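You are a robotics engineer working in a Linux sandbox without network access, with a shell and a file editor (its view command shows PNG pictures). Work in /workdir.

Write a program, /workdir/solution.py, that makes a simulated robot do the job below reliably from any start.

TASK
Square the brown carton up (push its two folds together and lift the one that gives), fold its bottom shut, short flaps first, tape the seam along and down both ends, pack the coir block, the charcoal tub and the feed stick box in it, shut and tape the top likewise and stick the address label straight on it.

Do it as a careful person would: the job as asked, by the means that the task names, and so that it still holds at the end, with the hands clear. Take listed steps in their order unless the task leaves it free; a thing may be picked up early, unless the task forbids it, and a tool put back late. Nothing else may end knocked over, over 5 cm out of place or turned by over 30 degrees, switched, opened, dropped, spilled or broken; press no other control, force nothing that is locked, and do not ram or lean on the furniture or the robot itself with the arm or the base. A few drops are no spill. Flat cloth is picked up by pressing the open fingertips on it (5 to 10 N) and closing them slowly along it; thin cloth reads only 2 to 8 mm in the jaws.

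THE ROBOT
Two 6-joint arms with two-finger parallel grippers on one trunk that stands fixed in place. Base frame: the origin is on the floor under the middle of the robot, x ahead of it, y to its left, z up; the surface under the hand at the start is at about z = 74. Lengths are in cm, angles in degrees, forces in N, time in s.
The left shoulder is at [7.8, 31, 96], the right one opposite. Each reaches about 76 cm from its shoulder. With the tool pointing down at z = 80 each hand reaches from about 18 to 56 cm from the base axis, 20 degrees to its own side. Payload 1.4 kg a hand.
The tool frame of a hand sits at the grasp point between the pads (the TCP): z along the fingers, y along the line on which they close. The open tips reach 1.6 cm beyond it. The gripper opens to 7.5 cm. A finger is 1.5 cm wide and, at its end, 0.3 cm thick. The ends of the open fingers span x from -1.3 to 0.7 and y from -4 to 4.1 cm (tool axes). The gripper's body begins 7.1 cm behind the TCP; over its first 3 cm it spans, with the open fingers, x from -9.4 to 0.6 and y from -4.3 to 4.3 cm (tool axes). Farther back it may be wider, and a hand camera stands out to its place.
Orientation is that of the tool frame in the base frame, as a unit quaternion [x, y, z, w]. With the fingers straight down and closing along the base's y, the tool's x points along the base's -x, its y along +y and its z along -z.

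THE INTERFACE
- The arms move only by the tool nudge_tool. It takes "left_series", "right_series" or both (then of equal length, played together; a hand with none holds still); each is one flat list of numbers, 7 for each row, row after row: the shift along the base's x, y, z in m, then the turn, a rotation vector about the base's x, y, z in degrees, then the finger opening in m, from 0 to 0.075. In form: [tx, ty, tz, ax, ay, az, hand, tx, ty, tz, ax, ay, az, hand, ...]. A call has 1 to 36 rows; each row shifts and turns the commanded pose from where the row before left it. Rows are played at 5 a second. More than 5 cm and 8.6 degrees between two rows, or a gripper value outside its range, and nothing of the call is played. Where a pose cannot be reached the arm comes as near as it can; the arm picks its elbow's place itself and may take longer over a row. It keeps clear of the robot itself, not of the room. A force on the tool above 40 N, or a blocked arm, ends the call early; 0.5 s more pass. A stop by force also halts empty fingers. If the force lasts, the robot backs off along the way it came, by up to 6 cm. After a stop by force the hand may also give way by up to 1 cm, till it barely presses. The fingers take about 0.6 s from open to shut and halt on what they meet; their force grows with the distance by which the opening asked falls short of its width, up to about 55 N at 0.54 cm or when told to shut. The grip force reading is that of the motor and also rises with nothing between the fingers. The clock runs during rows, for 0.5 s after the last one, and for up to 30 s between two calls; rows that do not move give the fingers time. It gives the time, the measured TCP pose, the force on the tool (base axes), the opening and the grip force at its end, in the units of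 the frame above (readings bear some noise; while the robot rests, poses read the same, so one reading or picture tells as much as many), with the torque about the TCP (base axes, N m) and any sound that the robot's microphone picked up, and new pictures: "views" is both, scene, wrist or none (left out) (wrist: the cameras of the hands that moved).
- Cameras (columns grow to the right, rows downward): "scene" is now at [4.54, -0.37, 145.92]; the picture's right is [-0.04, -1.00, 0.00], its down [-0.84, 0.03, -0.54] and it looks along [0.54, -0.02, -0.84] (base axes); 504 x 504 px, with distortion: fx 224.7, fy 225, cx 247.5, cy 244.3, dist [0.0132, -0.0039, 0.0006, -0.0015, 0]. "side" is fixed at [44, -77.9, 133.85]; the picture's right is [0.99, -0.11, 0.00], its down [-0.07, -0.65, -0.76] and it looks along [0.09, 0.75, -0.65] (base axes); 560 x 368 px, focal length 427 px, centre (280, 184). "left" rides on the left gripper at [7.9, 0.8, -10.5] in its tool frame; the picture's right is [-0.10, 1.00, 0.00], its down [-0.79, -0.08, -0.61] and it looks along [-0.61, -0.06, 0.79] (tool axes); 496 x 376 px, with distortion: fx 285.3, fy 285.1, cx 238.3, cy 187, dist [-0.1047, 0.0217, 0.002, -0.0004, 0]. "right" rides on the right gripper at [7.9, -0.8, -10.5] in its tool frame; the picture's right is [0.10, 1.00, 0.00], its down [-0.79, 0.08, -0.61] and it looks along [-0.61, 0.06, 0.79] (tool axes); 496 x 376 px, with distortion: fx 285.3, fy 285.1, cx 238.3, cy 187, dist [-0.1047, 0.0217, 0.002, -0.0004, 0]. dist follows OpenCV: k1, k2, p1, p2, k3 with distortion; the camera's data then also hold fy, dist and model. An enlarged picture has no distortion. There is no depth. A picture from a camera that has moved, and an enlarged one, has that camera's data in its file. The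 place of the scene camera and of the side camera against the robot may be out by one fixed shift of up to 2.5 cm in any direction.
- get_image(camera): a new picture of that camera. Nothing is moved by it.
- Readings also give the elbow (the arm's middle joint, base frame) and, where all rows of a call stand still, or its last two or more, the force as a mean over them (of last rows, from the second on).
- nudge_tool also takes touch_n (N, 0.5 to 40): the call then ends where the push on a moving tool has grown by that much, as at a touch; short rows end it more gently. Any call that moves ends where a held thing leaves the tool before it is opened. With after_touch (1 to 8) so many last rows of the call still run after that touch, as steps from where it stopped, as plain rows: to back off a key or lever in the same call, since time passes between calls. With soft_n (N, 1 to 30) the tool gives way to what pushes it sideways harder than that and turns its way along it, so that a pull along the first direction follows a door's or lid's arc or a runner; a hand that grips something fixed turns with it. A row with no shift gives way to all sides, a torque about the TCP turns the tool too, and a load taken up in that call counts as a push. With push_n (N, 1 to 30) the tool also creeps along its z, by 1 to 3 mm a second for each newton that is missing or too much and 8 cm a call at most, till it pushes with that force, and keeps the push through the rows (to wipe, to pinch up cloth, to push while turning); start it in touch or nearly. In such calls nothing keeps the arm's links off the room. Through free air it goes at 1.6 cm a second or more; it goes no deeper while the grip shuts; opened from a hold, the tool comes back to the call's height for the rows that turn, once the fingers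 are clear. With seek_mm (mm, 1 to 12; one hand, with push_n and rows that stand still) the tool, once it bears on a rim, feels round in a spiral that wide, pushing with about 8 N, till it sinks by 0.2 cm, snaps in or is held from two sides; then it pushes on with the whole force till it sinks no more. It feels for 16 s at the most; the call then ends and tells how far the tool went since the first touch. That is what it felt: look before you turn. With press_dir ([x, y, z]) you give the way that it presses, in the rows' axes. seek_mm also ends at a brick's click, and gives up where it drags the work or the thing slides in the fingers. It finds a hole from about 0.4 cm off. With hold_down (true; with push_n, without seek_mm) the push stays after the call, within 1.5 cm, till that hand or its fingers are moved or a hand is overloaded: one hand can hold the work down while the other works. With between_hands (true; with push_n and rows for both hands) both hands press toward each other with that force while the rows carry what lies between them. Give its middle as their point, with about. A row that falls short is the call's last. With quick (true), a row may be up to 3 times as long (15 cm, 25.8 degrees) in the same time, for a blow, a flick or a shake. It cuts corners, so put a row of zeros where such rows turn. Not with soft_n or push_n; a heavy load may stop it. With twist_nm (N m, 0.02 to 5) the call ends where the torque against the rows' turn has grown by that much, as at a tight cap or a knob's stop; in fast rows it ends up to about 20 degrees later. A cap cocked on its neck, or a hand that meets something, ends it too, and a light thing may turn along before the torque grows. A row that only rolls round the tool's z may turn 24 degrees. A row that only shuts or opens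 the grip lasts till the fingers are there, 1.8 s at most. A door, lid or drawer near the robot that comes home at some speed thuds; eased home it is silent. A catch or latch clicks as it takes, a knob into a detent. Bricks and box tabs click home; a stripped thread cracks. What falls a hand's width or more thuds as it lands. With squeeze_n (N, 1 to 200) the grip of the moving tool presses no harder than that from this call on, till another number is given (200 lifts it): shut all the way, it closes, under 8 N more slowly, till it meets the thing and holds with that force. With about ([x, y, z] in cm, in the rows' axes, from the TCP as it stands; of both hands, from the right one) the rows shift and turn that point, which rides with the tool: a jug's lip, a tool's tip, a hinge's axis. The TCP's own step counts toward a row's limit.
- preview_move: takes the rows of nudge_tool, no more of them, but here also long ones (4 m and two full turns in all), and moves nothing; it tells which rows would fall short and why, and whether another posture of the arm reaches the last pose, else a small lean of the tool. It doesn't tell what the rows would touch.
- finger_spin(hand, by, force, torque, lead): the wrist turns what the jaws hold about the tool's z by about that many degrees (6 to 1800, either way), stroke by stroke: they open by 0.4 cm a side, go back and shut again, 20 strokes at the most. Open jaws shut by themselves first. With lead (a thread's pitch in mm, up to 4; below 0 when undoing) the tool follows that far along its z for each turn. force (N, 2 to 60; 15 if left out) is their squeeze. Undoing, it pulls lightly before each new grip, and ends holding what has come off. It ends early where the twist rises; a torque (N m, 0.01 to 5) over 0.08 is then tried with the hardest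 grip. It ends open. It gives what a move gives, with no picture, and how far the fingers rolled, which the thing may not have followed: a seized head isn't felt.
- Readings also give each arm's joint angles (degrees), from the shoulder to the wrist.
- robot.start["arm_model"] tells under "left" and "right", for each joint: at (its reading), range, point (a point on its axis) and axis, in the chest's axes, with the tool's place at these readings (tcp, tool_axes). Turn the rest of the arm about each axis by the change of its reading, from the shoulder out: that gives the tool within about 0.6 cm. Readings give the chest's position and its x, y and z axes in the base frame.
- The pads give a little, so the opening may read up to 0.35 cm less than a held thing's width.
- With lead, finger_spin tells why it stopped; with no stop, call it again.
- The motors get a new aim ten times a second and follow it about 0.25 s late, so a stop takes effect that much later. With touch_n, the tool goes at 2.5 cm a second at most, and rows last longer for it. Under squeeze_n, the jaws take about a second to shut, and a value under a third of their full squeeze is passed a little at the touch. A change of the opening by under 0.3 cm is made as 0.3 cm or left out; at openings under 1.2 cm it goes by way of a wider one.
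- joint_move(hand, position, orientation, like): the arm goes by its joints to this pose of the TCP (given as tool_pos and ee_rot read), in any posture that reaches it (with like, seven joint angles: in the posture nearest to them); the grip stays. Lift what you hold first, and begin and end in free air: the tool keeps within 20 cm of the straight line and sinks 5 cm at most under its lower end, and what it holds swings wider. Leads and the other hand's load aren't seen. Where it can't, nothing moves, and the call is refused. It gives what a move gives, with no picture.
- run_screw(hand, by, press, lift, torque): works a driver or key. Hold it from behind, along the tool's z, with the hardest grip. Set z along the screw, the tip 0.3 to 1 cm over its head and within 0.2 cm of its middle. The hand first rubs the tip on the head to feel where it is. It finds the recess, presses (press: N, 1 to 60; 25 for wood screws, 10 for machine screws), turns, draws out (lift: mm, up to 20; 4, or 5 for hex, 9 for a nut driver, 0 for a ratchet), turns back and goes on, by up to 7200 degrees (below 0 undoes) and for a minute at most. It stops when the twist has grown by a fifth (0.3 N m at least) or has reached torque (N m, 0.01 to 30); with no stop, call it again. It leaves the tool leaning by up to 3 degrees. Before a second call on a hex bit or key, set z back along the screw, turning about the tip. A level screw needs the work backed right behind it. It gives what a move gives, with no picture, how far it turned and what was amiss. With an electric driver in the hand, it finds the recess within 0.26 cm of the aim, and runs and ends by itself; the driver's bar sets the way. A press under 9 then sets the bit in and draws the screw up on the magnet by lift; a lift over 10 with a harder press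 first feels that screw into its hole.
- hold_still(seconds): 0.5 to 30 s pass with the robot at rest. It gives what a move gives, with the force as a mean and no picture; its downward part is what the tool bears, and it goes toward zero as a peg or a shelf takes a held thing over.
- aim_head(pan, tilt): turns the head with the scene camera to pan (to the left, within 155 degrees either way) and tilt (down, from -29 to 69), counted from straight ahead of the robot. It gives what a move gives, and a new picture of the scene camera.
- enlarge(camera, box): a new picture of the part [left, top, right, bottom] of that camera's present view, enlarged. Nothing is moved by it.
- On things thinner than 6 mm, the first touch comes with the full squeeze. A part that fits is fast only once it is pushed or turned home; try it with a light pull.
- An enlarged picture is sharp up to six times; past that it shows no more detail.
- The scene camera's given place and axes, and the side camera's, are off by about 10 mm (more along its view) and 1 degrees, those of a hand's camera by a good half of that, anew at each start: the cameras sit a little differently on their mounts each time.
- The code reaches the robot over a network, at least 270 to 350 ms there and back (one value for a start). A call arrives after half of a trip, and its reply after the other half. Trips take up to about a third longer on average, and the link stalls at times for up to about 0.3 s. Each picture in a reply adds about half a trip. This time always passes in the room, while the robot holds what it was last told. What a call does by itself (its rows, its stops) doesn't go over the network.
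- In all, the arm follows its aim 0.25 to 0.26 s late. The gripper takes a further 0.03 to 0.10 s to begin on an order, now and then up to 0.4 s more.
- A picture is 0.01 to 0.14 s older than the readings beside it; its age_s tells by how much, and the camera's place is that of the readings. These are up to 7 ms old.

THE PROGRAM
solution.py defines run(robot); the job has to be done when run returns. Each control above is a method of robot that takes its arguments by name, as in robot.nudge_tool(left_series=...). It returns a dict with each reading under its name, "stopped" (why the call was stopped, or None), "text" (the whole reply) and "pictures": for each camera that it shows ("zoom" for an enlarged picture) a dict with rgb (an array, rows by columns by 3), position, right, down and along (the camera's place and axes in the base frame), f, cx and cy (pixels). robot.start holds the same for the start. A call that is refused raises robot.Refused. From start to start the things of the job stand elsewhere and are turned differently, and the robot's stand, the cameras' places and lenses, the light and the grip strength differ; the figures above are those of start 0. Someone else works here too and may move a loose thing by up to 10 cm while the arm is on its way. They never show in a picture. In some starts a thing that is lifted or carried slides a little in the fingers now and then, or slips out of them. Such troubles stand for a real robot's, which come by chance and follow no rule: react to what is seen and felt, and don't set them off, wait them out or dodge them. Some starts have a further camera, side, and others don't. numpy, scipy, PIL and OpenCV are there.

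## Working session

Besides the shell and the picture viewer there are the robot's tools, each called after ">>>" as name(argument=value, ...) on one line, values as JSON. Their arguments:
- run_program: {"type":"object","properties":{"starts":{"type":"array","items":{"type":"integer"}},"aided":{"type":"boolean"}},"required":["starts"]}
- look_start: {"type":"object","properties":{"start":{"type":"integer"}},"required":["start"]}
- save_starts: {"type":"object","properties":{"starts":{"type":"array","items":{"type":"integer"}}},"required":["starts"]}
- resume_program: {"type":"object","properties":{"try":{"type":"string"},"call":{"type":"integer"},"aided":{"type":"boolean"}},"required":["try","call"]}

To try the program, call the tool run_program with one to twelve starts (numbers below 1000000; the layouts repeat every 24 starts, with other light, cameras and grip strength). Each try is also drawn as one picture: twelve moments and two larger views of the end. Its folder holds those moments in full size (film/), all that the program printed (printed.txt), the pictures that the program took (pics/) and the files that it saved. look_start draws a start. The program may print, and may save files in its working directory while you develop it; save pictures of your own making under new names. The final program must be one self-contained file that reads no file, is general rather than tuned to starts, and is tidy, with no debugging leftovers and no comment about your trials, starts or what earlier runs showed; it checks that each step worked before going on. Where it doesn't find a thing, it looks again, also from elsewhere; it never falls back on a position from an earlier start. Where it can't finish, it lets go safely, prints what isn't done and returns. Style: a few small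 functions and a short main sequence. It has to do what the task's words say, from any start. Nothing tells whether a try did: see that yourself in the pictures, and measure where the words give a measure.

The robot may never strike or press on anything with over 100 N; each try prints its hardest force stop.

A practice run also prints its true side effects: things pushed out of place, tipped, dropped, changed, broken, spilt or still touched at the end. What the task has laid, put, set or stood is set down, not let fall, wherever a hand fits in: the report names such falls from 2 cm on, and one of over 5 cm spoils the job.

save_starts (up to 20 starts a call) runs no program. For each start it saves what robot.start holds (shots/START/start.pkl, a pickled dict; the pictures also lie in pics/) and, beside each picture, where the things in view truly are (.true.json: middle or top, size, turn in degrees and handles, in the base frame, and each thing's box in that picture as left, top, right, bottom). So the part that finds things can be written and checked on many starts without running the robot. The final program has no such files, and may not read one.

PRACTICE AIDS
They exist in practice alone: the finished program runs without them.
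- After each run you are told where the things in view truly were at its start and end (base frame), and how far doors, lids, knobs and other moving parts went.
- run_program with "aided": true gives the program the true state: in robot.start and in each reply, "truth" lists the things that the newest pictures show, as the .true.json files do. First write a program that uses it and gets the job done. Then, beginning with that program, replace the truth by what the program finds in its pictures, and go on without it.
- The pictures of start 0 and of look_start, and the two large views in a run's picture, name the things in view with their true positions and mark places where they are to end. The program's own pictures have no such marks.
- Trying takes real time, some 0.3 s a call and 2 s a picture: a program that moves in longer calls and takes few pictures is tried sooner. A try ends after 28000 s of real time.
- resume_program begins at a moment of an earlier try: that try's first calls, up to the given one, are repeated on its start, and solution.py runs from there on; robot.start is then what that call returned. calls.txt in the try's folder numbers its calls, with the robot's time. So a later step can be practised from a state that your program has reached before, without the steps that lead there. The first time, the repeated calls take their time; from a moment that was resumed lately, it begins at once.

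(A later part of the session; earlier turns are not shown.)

```bash
cd /workdir; cat src/g_look.py src/g_see.py src/h_square.py
```

```text
# ---------------------------------------------------------------- looking round

def around_point(point, radius):
    return point + CUBE * (radius, radius, 3)


def views_of(job, middle, radius):
    """Pictures of a part of the table: from the head, again with the arms parked, then from the hands."""
    yield job.rig.zoom(around_point(middle, radius))
    job.park()
    yield job.rig.zoom(around_point(middle, radius + 10))
    for hand in SIDE:
        for pose in looking_poses(job.space, hand, middle, 2):
            job.space.travel(hand, pose, rest=1)
            yield job.rig.look(hand)
        job.park(hand)


def spot(job, view, kind, middle, radius, least=0.35):
    """The pose of a thing that a picture shows on the table within the radius, or None."""
    allowed = lambda at: norm((at - middle)[:2]) < radius and job.edge - 2 < at[0] < job.edge + 46
    return Sight(view, job.hidden(view, middle, kind is not FLAT)).find(kind.shape, kind.yaws, allowed, kind.z, least)


def search(job, kind, middle, radius, what):
    for view in views_of(job, middle, radius):
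        pose = spot(job, view, kind, middle, radius)
        if pose:
            return pose
    raise Failed("the %s is not to be seen" % what)


def locate(job, name, middle=None, radius=14):
    """Looks for a thing round where it was, and then more closely where it is found."""
    pose = search(job, KINDS[name], job.places[name].pos if middle is None else middle, radius, name)
    if radius > 20:
        pose = search(job, KINDS[name], pose.pos, 18 if name == GUN else 12, name)
    job.put(name, pose)


def rim_strength(view, seen, rim, blur):
    """A function that tells how well the rim of a thing in some pose lies on the picture's edges, from 0 to 1."""
    tint = cv2.split(cv2.GaussianBlur(tints(view.rgb), (0, 0), blur))

    def strength(pose):
        at, normal = rim.in_view(view, pose)
        shown = view.shows(at, 2 * blur) & (sample(seen, at, 0) > 0)
        across = at[shown, None] + blur * normal[shown, None] * vec(-1.5, 0, 1.5)[:, None]
        steps = np.linalg.norm([np.diff(sample(channel, across)) for channel in tint], axis=0).sum(1) ** 2
        return (steps / (steps + 0.02)).sum() / (0.7 * len(steps) + 0.3 * len(at))
    return strength


def look_again(job, view, kind, before):
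    """The pose in which a new picture shows a thing, or None if it has been moved."""
    seen = np.uint8(~job.hidden(view, before.pos, kind is not FLAT))
    per_cm, pose = view.focal[0] / norm(view.camera.pos - before.pos), before
    turn = 40 * (len(kind.yaws) > 1) / np.ptp(kind.rim.points, axis=0).max()
    for step, reach in ((0.4, 14), (0.2, 3), (0.08, 2)):
        strength = rim_strength(view, seen, kind.rim, max(1, 0.4 * step * per_cm))
        moves = step * np.array(list(product(range(-reach, reach + 1), range(-reach, reach + 1), {-2 * turn, 0, 2 * turn})))
        pose = max((pose @ level(*move, 0) for move in moves), key=lambda pose: strength(pose) - norm(pose.pos - before.pos) / 80)
    return pose if strength(pose) > 0.3 and pose.gap(before)[0] < 1.7 else None


def confirm(job, hand, name):
    """Checks from the approaching hand that a thing still lies there, and gives the small shift that it sees."""
    before = job.places[name]
    pose = look_again(job, job.rig.look(hand), KINDS[name], before)
    if pose is None:
        raise Failed("the %s was not under the hand" % name)
    job.put(name, pose)
    return pose @ before.inverse()


def pick_up(job, hand, name, pose, grip, balls, thickness, opening, squeeze):
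    """Comes down on a thing, making sure on the way that it is still there, and lifts it."""
    rig = job.rig
    job.space.travel(hand, pose @ grip + Z * 7, width=opening, rest=1)
    pose = confirm(job, hand, name) @ pose
    if not rig.feel(hand, [pose @ grip + Z * 4.5, pose @ grip], 1.2, 14):
        raise Failed("the hand met something on its way to the " + name)
    confirm(job, hand, name)
    if abs(rig.set_grip(hand, SHUT, squeeze_n=squeeze) - thickness) > 0.6:
        raise Failed("the hand missed the " + name)
    job.hold(hand, name, grip, balls)
    rig.move({hand: rig.aim(hand) + Z * 5}, speed=1.5, rest=1)
    if abs(rig.width(hand) - thickness) > 0.6:
        raise Failed("the %s slipped" % name)


def table_edge(sight, flat):
    """Where the table begins, as far as the robot's stand lets it be seen."""
    xs = np.arange(19.5, flat.pos[0], 0.25)
    pixels = sight.view.pixels([[(x, y, TABLE) for y in range(-55, 10)] for x in xs])
    table = (sample(sight.evidence["plain"], pixels) > 0).mean(1) > 0.2
    return xs[np.argmax(np.convolve(table, np.ones(8), "valid"))]


def poster_box(sight, edge):
    """The poster as a wall, from the step in brightness at its foot."""
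    bright, line = tints(sight.view.rgb)[..., 2], np.outer(np.linspace(-19, 19, 40), Y)

    def step(pose):
        before, behind = (sight.view.pixels(pose @ (line + X * depth)) for depth in (-0.7, 0.9))
        plain = np.minimum(*(sample(sight.evidence["plain"], pixels) for pixels in (before, behind))) > 0
        return ((sample(bright, behind) - sample(bright, before)).clip(-0.15, 0.15) * plain).mean()
    foot = max((level(*place) for place in product(np.arange(edge + 36, edge + 58, 0.7), (-25, -15, -5), range(-30, 31, 2))),
               key=step)
    return foot @ Pose(axes=rot(Y, 15)) @ Pose((10, 0, 12)), vec(10, 30, 18)


def look_round(job):
    """Finds the flat carton, the table's edge, the poster and all the things."""
    flat = search(job, FLAT, vec(42, -22, TABLE), 28, "carton")
    job.seen = Carton(flat)
    job.expect(job.seen)
    view = job.rig.zoom(around_point(vec(52, -18, TABLE), 42))
    sight = Sight(view, job.hidden(view, flat.pos, False))
    job.edge = table_edge(sight, flat)
    job.space.things["poster"] = [poster_box(sight, job.edge)]
    for name in KINDS:
        middle = vec(job.edge + 20, flat.pos[1] + (-35 if name == GUN else 24), TABLE)
        pose = spot(job, view, KINDS[name], middle, 30)
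        job.put(name, pose) if pose else locate(job, name, middle, 30)


def calibrate(job):
    """Both hands and the head look at the flat carton, which tells how far their readings are off."""
    rig, space = job.rig, job.space
    survey = Survey(rig, job.carton.pose)
    look_from_head = lambda: rig.zoom(survey.carton @ (FLAT_MIDDLE + CUBE * (16, 23, 1)))
    survey.add(look_from_head(), 45)
    for hand in ("right", "left"):
        views = []
        for pose in looking_poses(space, hand, survey.carton @ FLAT_MIDDLE, 7):
            space.travel(hand, pose, rest=2)
            views.append(rig.look(hand))
            find_mount(rig.arms[hand], views)
            survey.add(rig.locate(views[-1]), 66 if len(views) < 3 else 36)
        job.park(hand)
    flat, count = fit_flat(look_from_head(), survey.carton)
    if count < 70 or flat.gap(survey.carton)[0] > 0.3 or len(survey.matches) < 10:
        raise Failed("the carton did not lie still, or was hard to see")


def get_to_know(job):
    job.rig.move(PARK, speed=4)
    job.rig.face_table()
    look_round(job)
    calibrate(job)
    look_round(job)
    job.homes = dict(job.places)


# ---------------------------------------------------------------- seeing the opened carton

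class Likeness:
    """Rates a carton by how well its faces, drawn into a picture, meet the card's colour and the edges there."""

    def __init__(self, sight, table_from, shrink):
        self.view, self.shrink, eye = sight.view, shrink, sight.view.camera.pos
        small = lambda image: cv2.resize(np.float32(image), None, fx=1 / shrink, fy=1 / shrink, interpolation=cv2.INTER_AREA)
        self.seen, self.per_cm = small(sight.seen) > 0.99, self.view.focal[0] / shrink / 70
        grid = np.moveaxis(np.indices(self.seen.shape)[::-1], 0, -1)
        self.rays = np.float32(self.view.rays((grid + 0.5) * shrink - 0.5))
        on_table = eye[0] + self.rays[..., 0] * (TABLE - eye[2]) / self.rays[..., 2] > table_from
        card = -small(np.max([sight.evidence[colour] for colour in ("plain", "yellow", "green")], 0))
        self.card = np.where(on_table & (small(sight.evidence["dark"]) < 0), card, card.clip(None, 0))
        self.lit = ((small(tints(self.view.rgb))[..., 2] - self.view.grey[2] + 0.5) / 0.2).clip(-1, 1) * (self.card > 0.3)
        tint = cv2.GaussianBlur(small(tints(self.view.rgb) * (1.5, 1.5, 1)), (0, 0), 0.7)
        steps = [np.linalg.norm(np.roll(tint, 2, axis) - np.roll(tint, -1, axis), axis=2) for axis in (0, 1)]
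        self.edges = [(step / (np.hypot(*steps) + 0.1) - 0.25) * self.seen / 3 for step in steps]

    def draw(self, carton):
        """The number of the panel that is seen at each pixel."""
        faces, depths = np.zeros(self.seen.shape, np.uint8), np.full(self.seen.shape, 1e3, np.float32)
        boxes, camera = carton.boxes(), self.view.camera
        corners = np.array([pose @ (half * [(1, 1, 0), (1, -1, 0), (-1, -1, 0), (-1, 1, 0)]) for pose, half in boxes])
        pixels, ranges = (self.view.pixels(corners) + 0.5) / self.shrink - 0.5, (camera.inverse() @ corners)[..., 2]
        for number, (pose, _) in enumerate(boxes):
            low, high = (np.clip(end(pixels[number], 0), 0, min(faces.shape) - 1).astype(int) for end in (np.min, np.max))
            window = np.s_[low[1]:high[1] + 2, low[0]:high[0] + 2]
            inside = cv2.fillConvexPoly(0 * faces[window], np.int32((pixels[number] - low) * 16), 1, shift=4) > 0
            normal = np.float32(pose.axes[:, 2] / ((pose.pos - camera.pos) @ pose.axes[:, 2]))
            depth = 1 / (self.rays[window] @ normal).clip(*np.float32([1 / ranges[number].max(), 1 / ranges[number].min()]))
            inside &= depth < depths[window] - 0.02
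            faces[window][inside], depths[window][inside] = number + 1, depth[inside]
        return faces

    def shading(self, carton, faces):
        """Where the brightness is as it should be (1) or not (-1): only outer faces that look upwards are bright."""
        shades = [np.clip((pose.axes[2, 2] - 0.35) / 0.3, -1, 1) if (self.view.camera.pos - pose.pos) @ pose.axes[:, 2] > 0
                  else -1 for pose, _ in carton.boxes()]
        return np.float32([0] + shades)[faces] * self.lit

    def score(self, carton):
        faces = self.draw(carton)
        edges = sum(self.edges[axis][np.roll(faces, 2, axis) != np.roll(faces, -1, axis)].sum() for axis in (0, 1))
        return (self.card[faces > 0].sum() + 0.4 * self.shading(carton, faces).sum()) / self.per_cm ** 2 + 2 * edges / self.per_cm

    def quality(self, carton):
        """Near 1 if card, rightly shaded, fills the carton's outline and ends there."""
        faces, band = self.draw(carton), np.ones((2 * int(self.per_cm) + 1,) * 2, np.uint8)
        inside = np.uint8(faces > 0)
        share = lambda part, wrong: (wrong[part > 0] > 0.3).sum() / (20 + (part * self.seen).sum())
        return (1 - share(inside - cv2.erode(inside, band), -self.card) - share(cv2.dilate(inside, band) - inside, self.card)
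                - share(inside, -self.shading(carton, faces)))


def climb(rate, carton, step, least_step, flaps=()):
    """Tries small changes of the carton's place, its walls' angle and these flaps, and keeps what rates better."""
    random, best = np.random.default_rng(0), rate(carton)
    while step > least_step:
        change = step * random.normal(size=4 + len(flaps)) * (random.random(4 + len(flaps)) < 2 / (4 + len(flaps)))
        if change.any():
            trial = carton.changed(angle=np.clip(carton.angle + 5 * change[3], 2, 120),
                                   flaps={flap: carton.flaps[flap] + 10 * turn for flap, turn in zip(flaps, change[4:])})
            trial = trial.moved(*carton.stance() + change[:4] * (1, 1, 5, 0))
            score = rate(trial)
            carton, best, step = (trial, score, step) if score > best else (carton, best, step * 0.985)
    return carton


def fit_carton_to(coarse, fine, guess, shut):
    """Fits the carton's place, the angle of its walls and the flaps that show at its upper end."""
    end = {90: BOTTOM, 270: TOP}.get(90 * round(guess.stance()[3] / 90))
    walls = () if end in (None, *shut) else LONG + SHORT * all(guess.flaps[wall, end] < 20 for wall in LONG)
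    flaps = [(wall, end) for wall in walls]
    doubt = lambda carton: sum(min(2.5, abs(carton.flaps[flap] - guess.flaps[flap]) / 8) for flap in flaps)
    rough, exact = (lambda carton, likeness=likeness: likeness.score(carton) - doubt(carton) for likeness in (coarse, fine))
    carton = climb(rough, guess, 2, 0.2)
    for flap in flaps * 2:
        carton = max((carton.changed(flaps={flap: angle}) for angle in np.arange(-12, 103, 3.0)), key=exact)
        carton = climb(exact, carton, 0.25, 0.15)
    return climb(exact, carton, 0.4, 0.04, flaps)


def carton_likenesses(job, radius):
    view = job.rig.zoom(around_point(job.carton.middle(), radius))
    balls = np.vstack([job.space.balls(hand, job.rig.pose(hand)) for hand in SIDE])
    sight = Sight(view, covered(view, balls, [box for name in (COIR, GUN) for box in job.space.things.get(name, [])]))
    return Likeness(sight, job.edge, 3), Likeness(sight, job.edge, 1.5)


def other_guesses(job, coarse):
    """The likeliest states of a carton that is not as expected: moved, toppled, or not changed as it was meant to be."""
    states = [(job.carton, 0), (job.seen, 0)]
    if job.carton.stance()[3] < 45:
        states += [(job.carton.changed(angle=angle), 0) for angle in (2, 20, 40, 62, 86)]
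    else:
        states += [(job.carton, -90), (job.carton, 90)]
    for state, toppled in states:
        x, y, yaw, tip = state.stance()
        places = product(x + np.arange(-16, 17, 4), y + np.arange(-16, 17, 4), yaw + vec(-15, 0, 15))
        guess = max((state.moved(*place, 90 * round(tip / 90) + toppled) for place in places), key=coarse.score)
        guess = climb(coarse.score, guess, 2, 0.4)
        yield coarse.score(guess) - abs(toppled) / 6, guess


def carton_nearby(job):
    """The expected carton, or the same one elsewhere if the picture clearly says so; the hands may hide much of it."""
    coarse = carton_likenesses(job, 24)[0]
    carton = climb(coarse.score, job.carton, 3, 0.3)
    moved = abs(carton.corners() - job.carton.corners()).max() > 1.5
    return carton if moved and coarse.score(carton) > coarse.score(job.carton) + 25 else job.carton


def confirm_carton(job):
    if carton_nearby(job) is not job.carton:
        raise Failed("the carton was not under the hands")


def see_carton(job, shut=None):
    """Parks the hands and finds how the carton stands; they stay where they are if they hold one end shut."""
    if shut is None:
        job.expect(carton_nearby(job))
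        job.park()
    coarse, fine = carton_likenesses(job, 21)
    carton = fit_carton_to(coarse, fine, job.carton, job.taped | {shut})
    if fine.quality(carton) < 0.75 and shut is None:
        job.expect(max(other_guesses(job, carton_likenesses(job, 36)[0]), key=lambda guess: guess[0])[1])
        coarse, fine = carton_likenesses(job, 21)
        carton = fit_carton_to(coarse, fine, job.carton, job.taped)
    if fine.quality(carton) < 0.6:
        raise Failed("the carton is not to be made out")
    job.seen = carton
    job.expect(carton)


# ---------------------------------------------------------------- squaring the carton up
# Each of the four poses below is given in the flat carton's frame, for a choice of lean and the walls' angle.

def on_strip(lean, angle=0, outward=0, height=0.4):
    """The left fingertips on the strip of the lower flap that the upper one leaves bare."""
    return placed(vec(-12 - outward, 0, height), tool_axes(vec(sin(lean[0]), -lean[1], -cos(lean[0])), Y), TIP)


def at_fold(lean, angle, gap=0):
    """The right fingertips beside the fold that gives."""
    point = vec(-3, -11.2 - WIDTH * cos(angle) - gap, max(0.15, WIDTH * sin(angle) - 0.3 - angle / 70))
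    return placed(point, rot(Y, -lean) @ tool_axes(vec(0, sin(8), -cos(8)), -X), TIP)


def slid(angle):
    """The carton is moved to the right while it is bent, to leave room on its left."""
    return Y * np.interp(angle, (32, 95), (0, -8))


def at_foot(lean, angle, gap=0):
    """The left fingertips against the fold that stays on the table."""
    point = vec(-1, 11.1 + (CARD - 0.9 * cos(angle)) / sin(angle) + gap, 1.3) + slid(angle)
    along = X * lean + rot(X, -np.interp(angle, (40, 90, 110), (20, 40, 50))) @ -Z
    return placed(point, tool_axes(along, -X), TIP)


def over_fold(lean, angle, gap=0):
    """The right fingers, a little open, astride the raised fold."""
    axes = rot(Y, -lean) @ tool_axes(vec(0, sin(40), -cos(40)), -X)
    reach = np.interp(angle, (35, 50, 70, 90, 110), (4, 3.3, 2.5, 2, 1.5))
    height = 0.7 + WIDTH * (1 if 90 < angle < 109 else sin(angle))
    return placed(vec(-1, reach - gap - 11 - WIDTH * cos(angle), height) + slid(angle), axes, TIP + Y * 1.5)


SQUARING = {on_strip: ("left", list(product((36, 32, 42), (0.15, 0.4))), (2, 45, 85), SHUT),
            at_fold: ("right", (0, 15, -15, 30), (2, 45, 85), SHUT),
            at_foot: ("left", (0.3, 0, 0.6), (32, 70, 90, 108), SHUT),
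            over_fold: ("right", (0, 15, -15, 30), (32, 70, 108, 135), 3)}


def bent(flat, angle):
    return Carton(flat @ Pose(slid(angle)), angle)


def squaring_rooms(job, flat, part, lean):
    hand, _, angles, width = SQUARING[part]
    for angle, gap in [(angle, 0) for angle in angles] + [(32, 4.5), (95, 3)] * (part is over_fold):
        pose, carton = flat @ part(lean, angle, gap) + Z * gap / 2, bent(flat, angle) if part in (at_foot, over_fold) else Carton(flat, angle)
        boxes = job.space.boxes(["carton"]) if part is over_fold else job.around(carton)
        yield job.space.room(hand, pose, boxes, width, touch=(pose @ TIP, 6)) + (0.7 if part is at_foot else 0)


def squaring_lean(job, part):
    leans = SQUARING[part][1]
    return job.space.best(leans, lambda lean: squaring_rooms(job, job.carton.pose, part, lean),
                          "square the carton", lambda lean: leans.index(lean) / 4, 1.5, -0.3)


def squaring_place(job):
    """Where the flat carton is best opened: on the table, within both hands' reach and clear of the other things."""
    flat, things = job.carton.pose, job.space.boxes(["carton", "table"])
    gap = lambda carton: things.gaps(carton.balls()).min()
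    places = [flat] + [level(x, flat.pos[1] + aside, yaw) for x, aside, yaw in product(
        np.arange(max(43, job.edge + 15), 55, 2), range(-10, 11, 2), range(-24, 13, 6))]

    def rooms(place):
        yield 2 * ((place @ vec(-14.3, 0, 0))[0] - job.edge)
        yield gap(Carton(place)) + (2 if place is flat else -0.5)
        yield min(gap(Carton(flat.towards(place, part))) for part in (0.3, 0.6)) + 1.5 - min(1, gap(job.carton))
        yield min(gap(bent(place @ Pose(Y * 2.5), 135)), gap(bent(place, 70)))
        for part, (_, leans, _, _) in SQUARING.items():
            yield max(min(squaring_rooms(job, place, part, lean)) for lean in leans[:4])
    cost = lambda place: 0 if place is flat else 0.6 + flat.gap(place)[0] / 30 + flat.gap(place)[1] / 80
    return job.space.best(places, rooms, "open the carton", cost, 1.6, -0.3)


def see_flat(job):
    flat = search(job, FLAT, job.carton.pose @ FLAT_MIDDLE, 24, "carton")
    job.expect(Carton(flat))


def slide_flat(job, goal):
    """A fingertip of each hand presses on the flat carton and slides it over the table."""
    rig, space = job.rig, job.space
    path = [job.carton.pose.towards(goal, part) for part in np.linspace(0, 1, 4)]
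    spots, ways, boxes = {"left": vec(-1, 6.5, 1), "right": vec(-1, -16, 1.1)}, {}, space.boxes(["carton"])
    for hand, spot in spots.items():
        others = ([space.balls("left", pose, SHUT) for pose in ways["left"]] if ways else
                  [carried(flat, np.array([(0, -19, 12, 11)])) for flat in path])
        rooms = lambda axes: (space.room(hand, touching(flat @ spot, axes, Z), boxes, SHUT, other, (flat @ spot, 4))
                              for flat, other in zip(path, others))
        axes = space.best(tool_turns(48, 12), rooms, "slide the carton", lambda axes: 5 + 5 * axes[2, 2])
        ways[hand] = [touching(flat @ spot, axes, Z) for flat in path]
        space.travel(hand, ways[hand][0] + Z * 2, width=SHUT)
    for hand, way in ways.items():
        ways[hand] = [pose + Z * lower for lower in [(rig.touch(hand, -Z, 3.9).pos - way[0].pos)[2]] for pose in way]
    confirm_flat(job)
    pressed = lambda poses, pull: {hand: [job.press(hand, pose, pull * unit(way[-1].pos - way[0].pos) - Z * 7)
                                          for pose in way[poses]] for hand, way in ways.items()}
    rig.move(pressed(np.s_[:1], 0), speed=0.5, rest=1)
    rig.move(pressed(np.s_[:], 3), speed=0.8, rest=1)
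    rig.move({hand: [rig.pose(hand), rig.pose(hand) + Z * 4] for hand in SIDE}, speed=1)
    job.expect(Carton(goal))
    job.park()
    see_flat(job)


def confirm_flat(job):
    flat = job.carton.pose
    seen = look_again(job, job.rig.zoom(around_point(flat @ FLAT_MIDDLE, 24)), FLAT, flat)
    if seen is None or seen.gap(flat)[0] > 1.2:
        raise Failed("the carton was not under the hands")


def ease_open(job):
    """The left hand holds the lower wall down while the right one pushes its fold in and lifts it."""
    rig, space = job.rig, job.space
    left_lean, right_lean = squaring_lean(job, on_strip), squaring_lean(job, at_fold)
    flat, frames = job.carton.pose, {}
    for hand, beside in (("right", at_fold(right_lean, 0, 1.5)), ("left", on_strip(left_lean, 0, 2, 0.1))):
        space.travel(hand, flat @ beside + Z * 2.5, width=SHUT)
        rig.move({hand: flat @ beside + Z * 1.4}, speed=1)
        frames[hand] = flat + Z * (rig.touch(hand, -Z, 2.9).pos - (flat @ beside).pos)[2]
        confirm_flat(job)
    left = lambda outward, height: frames["left"] @ on_strip(left_lean, 0, outward, height)
    right = lambda angle, gap=0: frames["right"] @ at_fold(right_lean, angle, gap)
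    hold = lambda force: job.press("left", left(0, 0.4), flat.axes @ vec(0, -force, -16))
    push = lambda angle: job.press("right", right(angle), flat.axes @ vec(0, np.interp(angle, (20, 60), (7, 3)), 2 * (angle > 3)))
    rig.move({"left": [left(2, 0.75), left(0, 0.75), left(0, 0.3), hold(0)]}, speed=0.4, rest=2)
    rig.move({"right": [right(0, 1), push(0)], "left": [hold(0), hold(3)]}, speed=0.5, rest=1)
    for angles in (np.linspace(4, 30, 7), np.linspace(34, 85, 12)):
        rig.move({"right": [push(angle) for angle in angles]}, speed=0.6, rest=1)
    rig.move({"right": [right(70), right(55), right(36), right(36, 2.5) + Z * 3], "left": [hold(2)] + [hold(0)] * 3}, speed=1)
    rig.move({"left": [left(0, 0.6), left(1.5, 2), left(5, 5)]}, speed=1)
    job.expect(Carton(flat, 32))


def bend_square(job):
    """Pushes the two folds together and on past square, so that the walls spring back to it."""
    rig, space, start = job.rig, job.space, job.carton.angle
    flat = job.carton.pose @ Pose(-slid(start))
    left_lean, right_lean = squaring_lean(job, at_foot), squaring_lean(job, over_fold)
    left = lambda angle, force, gap=0: job.press("left", flat @ at_foot(left_lean, angle, gap), flat.axes @ Y * -force)
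    right = lambda angle, force, gap=0: job.press("right", flat @ over_fold(right_lean, angle, gap), flat.axes @ Y * force)
    space.travel("left", left(start, 0, 1) + Z * 5, width=SHUT)
    space.travel("right", right(start, 0, 4.5) + Z * 2, width=3)
    confirm_carton(job)
    rig.move({"left": [left(start, 0, 1), left(start, 0, 0.5)],
              "right": [right(start, 0, 4) + Z * 0.6, right(start, 0, 1) + Z * 0.3]}, speed=1.2)
    angles = np.linspace(start, 108, 16)
    rig.move({"left": [left(angle, 2) for angle in angles], "right": [right(angle, 2) for angle in angles]}, speed=0.8, rest=1)
    rig.move({"right": [right(111, 1), right(116, 0), right(116, 0), right(116, 0)],
              "left": [left(110, 0), left(110, 0, 1.5) + Z, left(110, 0, 4) + Z * 4.5, left(110, 0, 13) + Z * 16]}, speed=1)
    rig.move({"right": [right(angle, 0) for angle in np.linspace(116, 142, 6)]}, speed=0.8, rest=8)
    rig.move({"right": [right(angle, 0) for angle in np.linspace(142, 95, 8)] + [right(95, 0, 3) + Z * 2.5]}, speed=1.2)
    job.expect(Carton(flat @ Pose(slid(95) + Y * 2.4), 86))


def square_up(job):
    if job.carton.angle < 12:
        for attempt in range(3):
            place = squaring_place(job)
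            if place.gap(job.carton.pose)[0] < 1.5 and place.gap(job.carton.pose)[1] < 7:
                break
            slide_flat(job, place)
        ease_open(job)
        see_carton(job)
    if 12 <= job.carton.angle < 80:
        bend_square(job)
        see_carton(job)
    if job.carton.angle < 80:
        raise Failed("the carton did not stay square")
```

```bash
cd /workdir; cat src/i_turn.py src/j_flaps.py src/k_tape.py
```

```text
# ---------------------------------------------------------------- turning the carton over

def flap_grip(carton, flap, depth, along, skew, side):
    """The tool pose that pinches a flap at this depth from its crease, coming in its plane at a skew."""
    return carton.flap(*flap) @ Pose((depth, along, CARD / 2), tool_axes(-heading(skew), side * heading(skew + 90)))


def lying_place(job, place):
    return vec(max(49, job.edge + 15.5), place[1] + 3, 25)


def working_place(job):
    """Where the carton is to stand (x, y, yaw): with its seam in the gun's reach and room round it."""
    things, square = job.space.boxes(["carton", "table"]), Carton(Pose(), 90)

    def rooms(place):
        yield things.gaps(square.moved(*place, 90).balls()).min()
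        yield things.gaps(square.moved(*lying_place(job, place), 180).balls()).min() + 3
    places = product(np.arange(max(42.5, job.edge + 13), 50.6, 1.5), range(-25, -14, 2), [30])
    return vec(*job.space.best(places, rooms, "make room for the carton",
                               lambda place: norm(np.subtract(place[:2], (43, -21))) / 3, 8, -1))


def packing_place(job):
    """The working place, or one further right if that leaves too little room to take the goods."""
    goods = Boxes([box for name in SIZES for box in job.space.things[name]])
    gap = goods.gaps(Carton(Pose(), 90).moved(*job.place, 270).balls()).min()
    return job.place - Y * (7.5 - gap) * (gap < 4)


def stand_up(job, goal):
    """Raises the lying carton by its upper long flap until it stands on its top at goal (x, y, yaw)."""
    rig, space, carton, flap = job.rig, job.space, job.carton, ("back", BOTTOM)
    start = carton.stance()
    far = ((carton.corners() - carton.middle()) @ heading(start[2])).max()

    def pivoted(tip, lift, bend):
        middle = vec(*goal[:2], 0) + heading(goal[2]) * (7.8 * sin(tip) - far * cos(tip) - 7.8)
        return vec(*middle[:2], goal[2], tip, lift, bend)
    path = [carton.moved(*state[:5]).changed(flaps={flap: state[5]}) for state in (
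        *np.linspace(vec(*start, 0, -25), pivoted(62, 0.7, -12), 8),
        pivoted(70, 0.3, -13), pivoted(80, 0, -13), pivoted(90, 0.1, -14), pivoted(90, 0, -4))]
    keys = [(path[k], job.around(path[k])) for k in (11, 0, 4, 7)]
    grip = lambda state, o: flap_grip(state, flap, 5.6, *o[1:])
    entry = lambda o: Pose(grip(carton, o).pos, grip(path[0], o).axes)
    before = lambda o: drawn_back(entry(o), 3) + carton.flap(*flap).axes[:, 0] * 4

    def rooms(o):
        yield space.room(o[0], before(o), space.boxes(), 5)
        yield space.room(o[0], drawn_back(grip(path[-1], o), 5), keys[0][1], 3)
        for state, boxes in keys:
            yield space.room(o[0], grip(state, o), boxes, 0.3, touch=(grip(state, o).pos, 7))
    options = product(SIDE, range(-8, 9, 4), range(-70, 71, 10), (1, -1))
    choice = space.best(options, rooms, "stand the carton up", lambda o: abs(o[1]) / 10 + abs(o[2]) / 100)
    hand = choice[0]
    job.park(other_hand(hand))
    space.travel(hand, before(choice), width=5)
    rig.move({hand: entry(choice)}, speed=1.5, rest=1)
    confirm_carton(job)
    rig.move({hand: grip(path[0], choice)}, speed=0.5, grip=SHUT)
    job.pinch(hand)
    rig.move({hand: [grip(state, choice) for state in path[1:8]]}, speed=1.5)
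    rig.move({hand: [grip(state, choice) for state in path[8:]]}, speed=0.8, rest=2)
    rig.set_grip(hand, 3)
    rig.move({hand: drawn_back(grip(path[-1], choice), 5)}, speed=1.5)
    job.expect(path[-1])


def walk(job, states, hinge, most_roll):
    """Two fingertips take the carton by its end walls like a hinge and lead it through sixteen states."""
    rig, space = job.rig, job.space
    path = [job.carton.moved(*state) for state in states]
    keys = [(k, job.around(path[k])) for k in (0, 15, 7, 4, 11)]

    def pose(hand, axes, k, gap=0):
        state, rolled = path[k], min(states[k][3] - states[0][3], most_roll)
        out = state.pose.axes[:, 1] * SIDE[hand]
        point = state.pose @ hinge + out * (LENGTH / 2 + CARD + gap)
        return touching(point, rot(Z, states[k][2]) @ rot(Y, rolled) @ axes, out)
    turns = {}
    for hand, side in SIDE.items():
        rooms = lambda axes: (space.room(hand, pose(hand, axes, k, gap), boxes, SHUT,
                                         touch=(pose(hand, axes, k) @ TIP, 6)) for gap in (0, 2.5) for k, boxes in keys)
        turns[hand] = space.best(tool_turns(75, 15, -Y * side), rooms, "clamp the carton",
                                 lambda axes: 2 + 2 * side * axes[1, 2], least=-0.1)

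    def clamp(steps, force, gap=0, **options):
        rig.move({hand: [job.press(hand, pose(hand, turns[hand], k, gap), -path[k].pose.axes[:, 1] * side * force)
                         for k in steps] for hand, side in SIDE.items()}, **options)
    for hand in SIDE:
        space.travel(hand, pose(hand, turns[hand], 0, 2.5), width=SHUT)
    confirm_carton(job)
    clamp([0], 0, speed=0.8)
    clamp([0], 12, speed=0.6, rest=1)
    clamp(range(1, 11), 12, speed=1.0)
    clamp(range(11, 16), 7, speed=1.0, rest=1)
    clamp([15], 0, speed=0.6)
    clamp([15], 0, 2.5, speed=1)
    job.expect(path[-1])


def tip_over(job, goal):
    """Walks the carton over its far edge to goal (x, y, yaw)."""
    carton, start = job.carton, job.carton.stance()
    rest = 90 * round(start[3] / 90)
    hinge, balance = {90: (vec(-3.2, 0, 3.8), 37), 180: (vec(3.3, 0, 5.9), 42)}[rest]
    far, high = ((carton.corners() - carton.middle()) @ heading(start[2])).max(), carton.middle()[2] - TABLE

    def pivoted(tip, short=0.0):
        middle = vec(*goal[:2], 0) + heading(goal[2]) * (high * sin(tip) - far * cos(tip) - high - short)
        return vec(*middle[:2], goal[2], rest + tip, np.interp(tip - balance, (-5, 0, 12), (0.6, 0.6, 0)))
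    walk(job, [*np.linspace(vec(*start, 0), pivoted(balance - 4, 3), 8), pivoted(balance, 1.5),
               *(pivoted(tip) for tip in np.linspace(balance + 6, 90, 7))], hinge, balance)


def shift_to(job, goal):
    """Slides the standing carton to goal (x, y, yaw), unless it is near enough."""
    start = job.carton.stance()
    if norm(start[:2] - goal[:2]) > 3.5 or abs(start[2] - goal[2]) > 10:
        walk(job, np.linspace(vec(*start, 0), vec(*goal, start[3], 0), 16), vec(-1, 0, 7.8), 0)
        see_carton(job)


def turn_to(job, tip):
    """Turns the carton on until it is tipped by this much: 90 is bottom up, 270 upright."""
    for attempt in range(5):
        now = 90 * round(job.carton.stance()[3] / 90)
        if now == tip:
            return
        if not 0 <= now < tip:
            break
        if now == 0:
            square_up(job)
            job.place = working_place(job)
            stand_up(job, job.place)
        else:
            tip_over(job, lying_place(job, job.place) if now == 90 else packing_place(job))
        see_carton(job)
    raise Failed("the carton does not stand the right way up")


# ---------------------------------------------------------------- folding the flaps

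def crease(job, flap):
    """Pinches one flap and bends it inwards as far as the hand can follow."""
    rig, space, carton = job.rig, job.space, job.carton
    long, start = flap[0] in LONG, carton.flaps[flap]
    angles = (82, 78, 74, 70) if long else (55, 50, 45, 40)
    alongs, skews = ((9.5, 8, 5, 0), range(-90, 91, 10)) if long else ((4, 2, 0, -2), range(-40, 41, 10))
    at = lambda angle: carton.changed(flaps={flap: angle})
    grip = lambda o, angle: flap_grip(at(angle), flap, 6, o[2] * np.sign(o[3]), *o[3:])
    others = job.around(carton, without=[flap])

    def rooms(o):
        for angle in np.linspace(o[1], start, 8):
            yield space.room(o[0], grip(o, angle), others, 0.3, touch=(grip(o, angle).pos, 2.5))
        yield Boxes([carton.panels()[flap]]).gaps(carried(grip(o, start), PALM)).min()
        for angle, back in product((start, 0.52 * o[1]), (4.5, 2)):
            yield space.room(o[0], drawn_back(grip(o, angle), back), others, 3) + 0.5
    choice = space.best(product(SIDE, angles, alongs, skews, (1, -1)), rooms, "fold a flap",
                        lambda o: (angles[0] - o[1]) / 20 + abs(o[3]) / 150, enough=1.5)
    hand, most = choice[:2]
    job.park(other_hand(hand))
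    space.travel(hand, drawn_back(grip(choice, start), 4.5), width=3)
    confirm_carton(job)
    rig.move({hand: grip(choice, start)}, speed=1.5)
    job.pinch(hand)
    rig.move({hand: [grip(choice, angle) for angle in np.linspace(start, most, 9)[1:]]}, speed=1.2, rest=2)
    held_for(job, hand, 12 * (flap[0] in ("back", "left")))
    rig.move({hand: [grip(choice, angle) for angle in np.linspace(most, 0.52 * most, 4)[1:]]}, speed=1.2)
    rig.set_grip(hand, 2)
    rig.move({hand: drawn_back(grip(choice, 0.52 * most), 4.5)}, speed=1.5)
    job.expect(at(0.5 * most))
    see_carton(job)


def push_flaps(job, walls, end):
    """Both hands push two facing flaps in at once, so that the carton stays where it is."""
    rig, space, carton = job.rig, job.space, job.carton
    if walls == LONG:
        walls = sorted(LONG, key=lambda wall: -carton.wall(wall).axes[0, 2])
    depth, aside, most, force = (6, 0, 108, 0) if walls == SHORT else (5.3, 1.3, 95, 9)
    flaps = {hand: (wall, end) for hand, wall in zip(SIDE, walls)}
    at = lambda angle: carton.changed(flaps={flap: angle for flap in flaps.values()})
    start, turns = min(carton.flaps[flap] for flap in flaps.values()), {}

    def tip(hand, angle, axes, gap=0):
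        point = carton.flap(*flaps[hand], angle) @ vec(depth, 0, CARD + 0.25 + gap)
        return placed(point + carton.pose.axes[:, 1] * SIDE[hand] * aside, axes, TIP)
    for hand in SIDE:
        fence = Pose(carton.middle(), carton.pose.axes) @ Pose(-Y * SIDE[hand] * 10), vec(30, 10, 15)
        keys = [(angle, job.around(at(angle), more=[fence])) for angle in np.linspace(most - 8, start - 15, 6)]
        rooms = lambda axes: (space.room(hand, tip(hand, angle, axes), boxes, SHUT,
                                         touch=(tip(hand, angle, axes) @ TIP, 4)) for angle, boxes in keys)
        turns[hand] = space.best(tool_turns(72, 12), rooms, "push a flap in", lambda axes: 1 + axes[2, 2], 1.5, -0.2)
    for hand in SIDE:
        space.travel(hand, tip(hand, start - 15, turns[hand], 0.4), width=SHUT)
    confirm_carton(job)
    push = lambda hand, angle: job.press(hand, tip(hand, angle, turns[hand]), carton.flap(*flaps[hand], angle).axes[:, 2]
                                         * np.interp(angle, (start, most), (0, -force)))
    rig.move({hand: [push(hand, angle) for angle in np.linspace(start - 10, most, 15)] for hand in SIDE}, speed=0.8, rest=4)
    rig.move({hand: [tip(hand, angle, turns[hand]) for angle in np.linspace(most, 30, 6)] for hand in SIDE}, speed=1.5)
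    job.expect(at(0.6 * most - 11))
    see_carton(job)


def overbend(job, flap, most=163, hold=0):
    """Squeezes a short flap down against its own wall, so that it springs back to about level."""
    rig, space, carton = job.rig, job.space, job.carton
    up, out = carton.pose.axes[:, 0] * flap[1], carton.wall(flap[0]).axes[:, 2]
    across, depth, span = cross(up, out), 3.3, 5.3

    def way(o):
        """Down with the outer fingertip well clear of the wall, then in until it is beside it."""
        _, tilt, lean, side, along = o
        axes = rot(across, lean) @ rot(out, tilt) @ tool_axes(-up, across * side)
        inner = TIP - Y * np.sign(axes[:, 1] @ out) * span / cos(lean) / 2
        passed = span * sin(lean) / cos(lean) - 1
        return [placed(carton.flap(*flap).pos + across * along - out * inward + up * height, axes, inner)
                for inward, height in (*zip(repeat(3.5), np.linspace(4.5, passed, 4)), (4.1, -1.6), (4.7, -depth))]
    others = job.around(carton, without=[flap, flap[0]])
    choice = space.best(product(SIDE, range(-40, 41, 8), range(0, 26, 5), (1, -1), (-4, -2, 0, 2, 4)),
                        lambda o: (space.room(o[0], pose, others, span) for pose in way(o)[::-1]),
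                        "overbend a short flap", lambda o: abs(o[1]) / 80 + o[2] / 30 + abs(o[4]) / 10, enough=1.5)
    hand, lean, poses = choice[0], choice[2], way(choice)
    job.park(other_hand(hand))
    space.travel(hand, poses[0], width=span / cos(lean))
    confirm_carton(job)
    if not rig.feel(hand, poses, 0.8, 18):
        raise Failed("the fingers did not get past the wall's edge")
    rig.set_grip(hand, ((depth * sin(180 - most) + CARD) / cos(180 - most) + CARD) / cos(lean), rest=4, squeeze_n=16)
    held_for(job, hand, hold)
    rig.set_grip(hand, span / cos(lean), squeeze_n=200)
    rig.move({hand: poses[::-1]}, speed=1.5)
    job.expect(carton.changed(flaps={flap: 90}))
    see_carton(job)


def fold_short_flaps(job, end):
    turn_to(job, 180 + 90 * end)
    flaps = [(wall, end) for wall in SHORT]
    least = lambda: min(job.carton.flaps[flap] for flap in flaps)
    for flap in flaps:
        if end == BOTTOM and job.carton.flaps[flap] < 12:
            crease(job, flap)
    if least() < 38:
        shift_to(job, job.place)
        push_flaps(job, SHORT, end)
    for flap in flaps:
        if 38 <= job.carton.flaps[flap] < 78:
            overbend(job, flap)
    if least() < 78:
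        raise Failed("a short flap stands too high")


def fold_long_flaps(job, end):
    turn_to(job, 180 + 90 * end)
    shift_to(job, job.place)
    flaps = [(wall, end) for wall in LONG]
    least = lambda: min(job.carton.flaps[flap] for flap in flaps)
    for flap in flaps:
        if job.carton.flaps[flap] < 22:
            crease(job, flap)
    if 22 <= least() < 38:
        push_flaps(job, LONG, end)
    if least() < 34:
        raise Failed("a long flap stands too high")


# ---------------------------------------------------------------- the tape gun

GUN_WEIGHT, GUN_MIDDLE = 4.5, vec(2.5, 0, 2.7)
GUN_BALLS = np.array([(*(ROLL + 2.9 * heading(a)), 2.9) for a in range(0, 360, 45)]
                     + [(x, -1.7, 3, 1.6) for x in (-14, -11.5, -9, -6.5, -4)]
                     + [(14.2, -5.1, z, 1.25) for z in (1.2, 3, 4.6)] + [(12.5, -3, z, 0.8) for z in (0.8, 3, 5)])


def gun_grip(tilt, along, side):
    """The tool pose on the gun's handle; side is 1 with the hand's camera towards the roll, else -1."""
    return Pose((along, -1.7, 2.6), tool_axes(vec(sin(tilt), 0, -cos(tilt)), X * side))


TAPING_GRIP = gun_grip(10, -4.8, 1)


def grip_rooms(job, gun, grip):
    """The margins of the open right hand on the lying gun and above it."""
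    boxes = job.space.boxes([GUN], [(gun @ box, half) for box, half in KINDS[GUN].boxes[:4]])
    yield job.space.room("right", gun @ grip, boxes, 5) + 1
    yield job.space.room("right", gun @ grip + Z * 8, boxes, 5)


def take_gun(job, grip):
    pick_up(job, "right", GUN, job.places[GUN], grip, GUN_BALLS, 2.2, 5, 200)


def leave_gun(job, place):
    rig, pose = job.rig, place @ job.held["right"][1]
    job.space.travel("right", pose + Z * 4, speed=3)
    rig.feel("right", [pose + Z * 0.2], 0.7, 14)
    rig.set_grip("right", 5)
    job.release("right")
    job.put(GUN, place)
    rig.move({"right": pose + Z * 8}, speed=2)
    job.park("right")
    locate(job, GUN, radius=20)


def move_gun(job, places):
    """Carries the gun to the first of these places that can be reached."""
    locate(job, GUN)
    grips = [gun_grip(tilt, along, -1) for along in (-5, -6.5) for tilt in range(10, 51, 10)]
    place, grip = job.space.best(product(range(len(places)), range(len(grips))),
                                 lambda o: chain(grip_rooms(job, job.places[GUN], grips[o[1]]),
                                                 grip_rooms(job, places[o[0]], grips[o[1]])),
                                 "move the tape gun", lambda o: o[0] / 50 + o[1] / 20, enough=1.5)
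    take_gun(job, grips[grip])
    leave_gun(job, places[place])


def lay_gun_ready(job):
    """Lays the gun aside, turned so that the hand can take it the way round that taping needs."""
    if GUN in job.turned and min(grip_rooms(job, job.places[GUN], TAPING_GRIP)) > 0.5:
        return
    roll, things = job.homes[GUN] @ ROLL, job.space.boxes([GUN, "table"])
    gap = lambda place: things.gaps(carried(place, GUN_BALLS)).min()
    places = [placed(vec(x, y, roll[2]), rot(Z, yaw), ROLL) for x, y, yaw in product(
        np.arange(job.edge + 8, roll[0] + 1, 2), range(-62, -47, 2), (35, 42, 50, 60))]
    places = [place for place in places if gap(place) > 1.5 and min(grip_rooms(job, place, TAPING_GRIP)) > 1.2]
    move_gun(job, sorted(places, key=lambda place: norm(place @ ROLL - (41, -59, 77)) - min(gap(place), 8))[:40])
    job.turned.add(GUN)


def put_gun_back(job):
    for attempt in range(3):
        off, turn = job.places[GUN].gap(job.homes[GUN])
        if off < 2.5 and turn < 12:
            return
        move_gun(job, [job.homes[GUN] + shift for shift in (0 * X, -1.5 * X, Y - X)])
    raise Failed("the tape gun is not back in its place")


# ---------------------------------------------------------------- taping

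def seam_frame(carton, end):
    """The middle of the shut end's outer face, with y along the seam to the left and z up."""
    middle = carton.middle() + carton.pose.axes[:, 0] * end * (HEIGHT / 2 + CARD)
    return level(*middle[:2], carton.stance()[2], middle[2])


def gun_pose(seam, along, height, lean):
    """The tool pose that puts the roller there, the handle leaning ahead of it."""
    down, ahead = seam.axes @ vec(0, -sin(lean), -cos(lean)), seam.axes @ vec(0, cos(lean), -sin(lean))
    return placed(seam @ vec(0, along, height), np.column_stack([down, -ahead, cross(ahead, down)]), ROLLER) @ TAPING_GRIP


def roll_along(job, seam, points, speed=0.8):
    """Leads the roller through points: along, height, lean, and its push along and upwards."""
    held = TAPING_GRIP.inverse()
    poses = [job.press("right", job.press("right", gun_pose(seam, *point[:3]), Z * GUN_WEIGHT, held @ GUN_MIDDLE),
                       seam.axes @ vec(0, *point[3:]), held @ ROLLER) for point in points]
    return job.rig.move({"right": poses}, speed=speed, rest=2)


def roller_place(job, seam):
    return seam.inverse() @ (job.rig.pose("right") @ (TAPING_GRIP.inverse() @ ROLLER))


def tape_first_end(job, seam):
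    """Rolls the tape up the first wall till the roller is felt to slip over the edge; gives the seam as felt."""
    roll_along(job, seam, [(-14, -5.5, -25, 0, 0), (-12.5, -5.5, -25, 5, 0), (-12.5, -2.5, -25, 5, 0)])
    wall = roller_place(job, seam)[1]
    for height in np.arange(-1.8, 4, 0.7):
        roll_along(job, seam, [(-12.5, height, -25, 4, 0)])
        if roller_place(job, seam)[1] > wall + 1.2:
            seam += Z * (height - 0.5)
            roll_along(job, seam, [(-9, 1.2, -15, 1, -8), (-6, 1.2, 0, 1, -10), (0, 1.2, 0, 1, -10)])
            return seam
    raise Failed("the tape gun did not get over the first edge")


def tape_last_end(job, seam):
    """Rolls on till the roller is felt to drop off the edge, then down the last wall."""
    roll_along(job, seam, [(4, 1.2, 20, 1, -10), (8.5, 1.2, 45, 1, -6)])
    top = roller_place(job, seam)[2]
    for along in np.arange(9.2, 16, 0.7):
        roll_along(job, seam, [(along, 1.2, 45, 1, -6)])
        if roller_place(job, seam)[2] < top - 0.8:
            along += 0.8
            roll_along(job, seam, [(along, -1.5, 45, -1, 0), (along, -2, 45, -4.5, 0), (along, -5.3, 45, -4.5, 0)])
            return along
    raise Failed("the tape gun did not get over the last edge")


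def cut_tape(job, seam, along):
    """Tilts the gun till its blade meets the wall, and takes it away."""
    for lean in (35, 25, 15):
        roll_along(job, seam, [(along, -5.3, lean, -4.5, 0)])
        if job.rig.heard("snap"):
            break
    roll_along(job, seam, [(along + 3, -5.3, lean, 0, 0), (along + 4, 3, lean, 0, 0)], 1.5)


def hold_flaps(job, seam, end):
    """The open left hand presses both long flaps shut ahead of the gun."""
    space, shut = job.space, job.around(job.carton.changed(flaps={(wall, end): 90 for wall in LONG}))
    gun = space.balls("right", gun_pose(seam, 0, 1.2, 0))

    def pose(o, height):
        return touching(seam @ vec(0, 8.5, height), seam.axes @ tool_axes(-Z * cos(o[0]) - Y * sin(o[0]), Y * o[1]), Z, OPEN)

    def rooms(o):
        yield space.room("left", pose(o, 0), shut, OPEN, gun, (pose(o, 0) @ TIP, 6))
        yield space.room("left", pose(o, 6.5), space.boxes(), OPEN)
    choice = space.best(product(range(10, 70, 5), (1, -1)), rooms, "hold the flaps", lambda o: abs(o[0] - 35) / 30)
    space.travel("left", pose(choice, 6.5), width=OPEN)
    job.rig.move({"left": [job.press("left", pose(choice, height), -Z * 22 * max(0, 1 - height / 4.5))
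                           for height in range(5, -1, -1)]}, speed=0.6, rest=3)
    job.expect(job.carton.changed(flaps={(wall, end): 90 for wall in LONG}))
    return pose(choice, 0)


def hold_carton(job, seam):
    """The left fingertips press on the far flap, clear of the gun's way over the last edge."""
    space, boxes = job.space, job.space.boxes()
    gun = np.vstack([space.balls("right", gun_pose(seam, *point))
                     for point in ((0, 1.2, 0), (4, 1.2, 20), (8.5, 1.2, 45), (12.5, 0, 45), (12.5, -5.5, 45))])
    turns = [axes for axes in tool_turns(72, 12) if axes[:, 2] @ seam.axes[:, 0] < 0.1]
    pose = lambda o: touching(seam @ vec(5.6, o[1], 0), o[0], Z)
    choice = space.best(product(turns, (2, 7)), lambda o: [space.room("left", pose(o), boxes, SHUT, gun, (pose(o) @ TIP, 6))],
                        "hold the carton", lambda o: 2 + 2 * o[0][2, 2], enough=1.5)
    space.travel("left", pose(choice) + Z * 2.5, width=SHUT)
    job.rig.move({"left": [pose(choice), job.press("left", pose(choice), -Z * 22)]}, speed=0.6, rest=2)
    return pose(choice)


def lift_off(job, pose):
    job.rig.move({"left": [pose, pose + Z * 3]}, speed=1)


def tape_seam(job, end):
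    shift_to(job, job.place)
    locate(job, GUN)
    lay_gun_ready(job)
    take_gun(job, TAPING_GRIP)
    seam = seam_frame(job.carton, end)
    job.space.travel("right", gun_pose(seam, -16, -5, -22))
    confirm_carton(job)
    held = hold_flaps(job, seam, end)
    see_carton(job, shut=end)
    seam = tape_first_end(job, seam_frame(job.carton, end))
    lift_off(job, held)
    held = hold_carton(job, seam)
    cut_tape(job, seam, tape_last_end(job, seam))
    lift_off(job, held)
    job.park("left")
    leave_gun(job, job.places[GUN])
    see_carton(job)
    if min(job.carton.flaps[wall, end] for wall in LONG) < 72:
        raise Failed("the tape does not hold the flaps")
    job.taped.add(end)
    job.seen = job.carton.changed(flaps={(wall, end): 90 for wall in LONG + SHORT})
    job.expect(job.seen)
```

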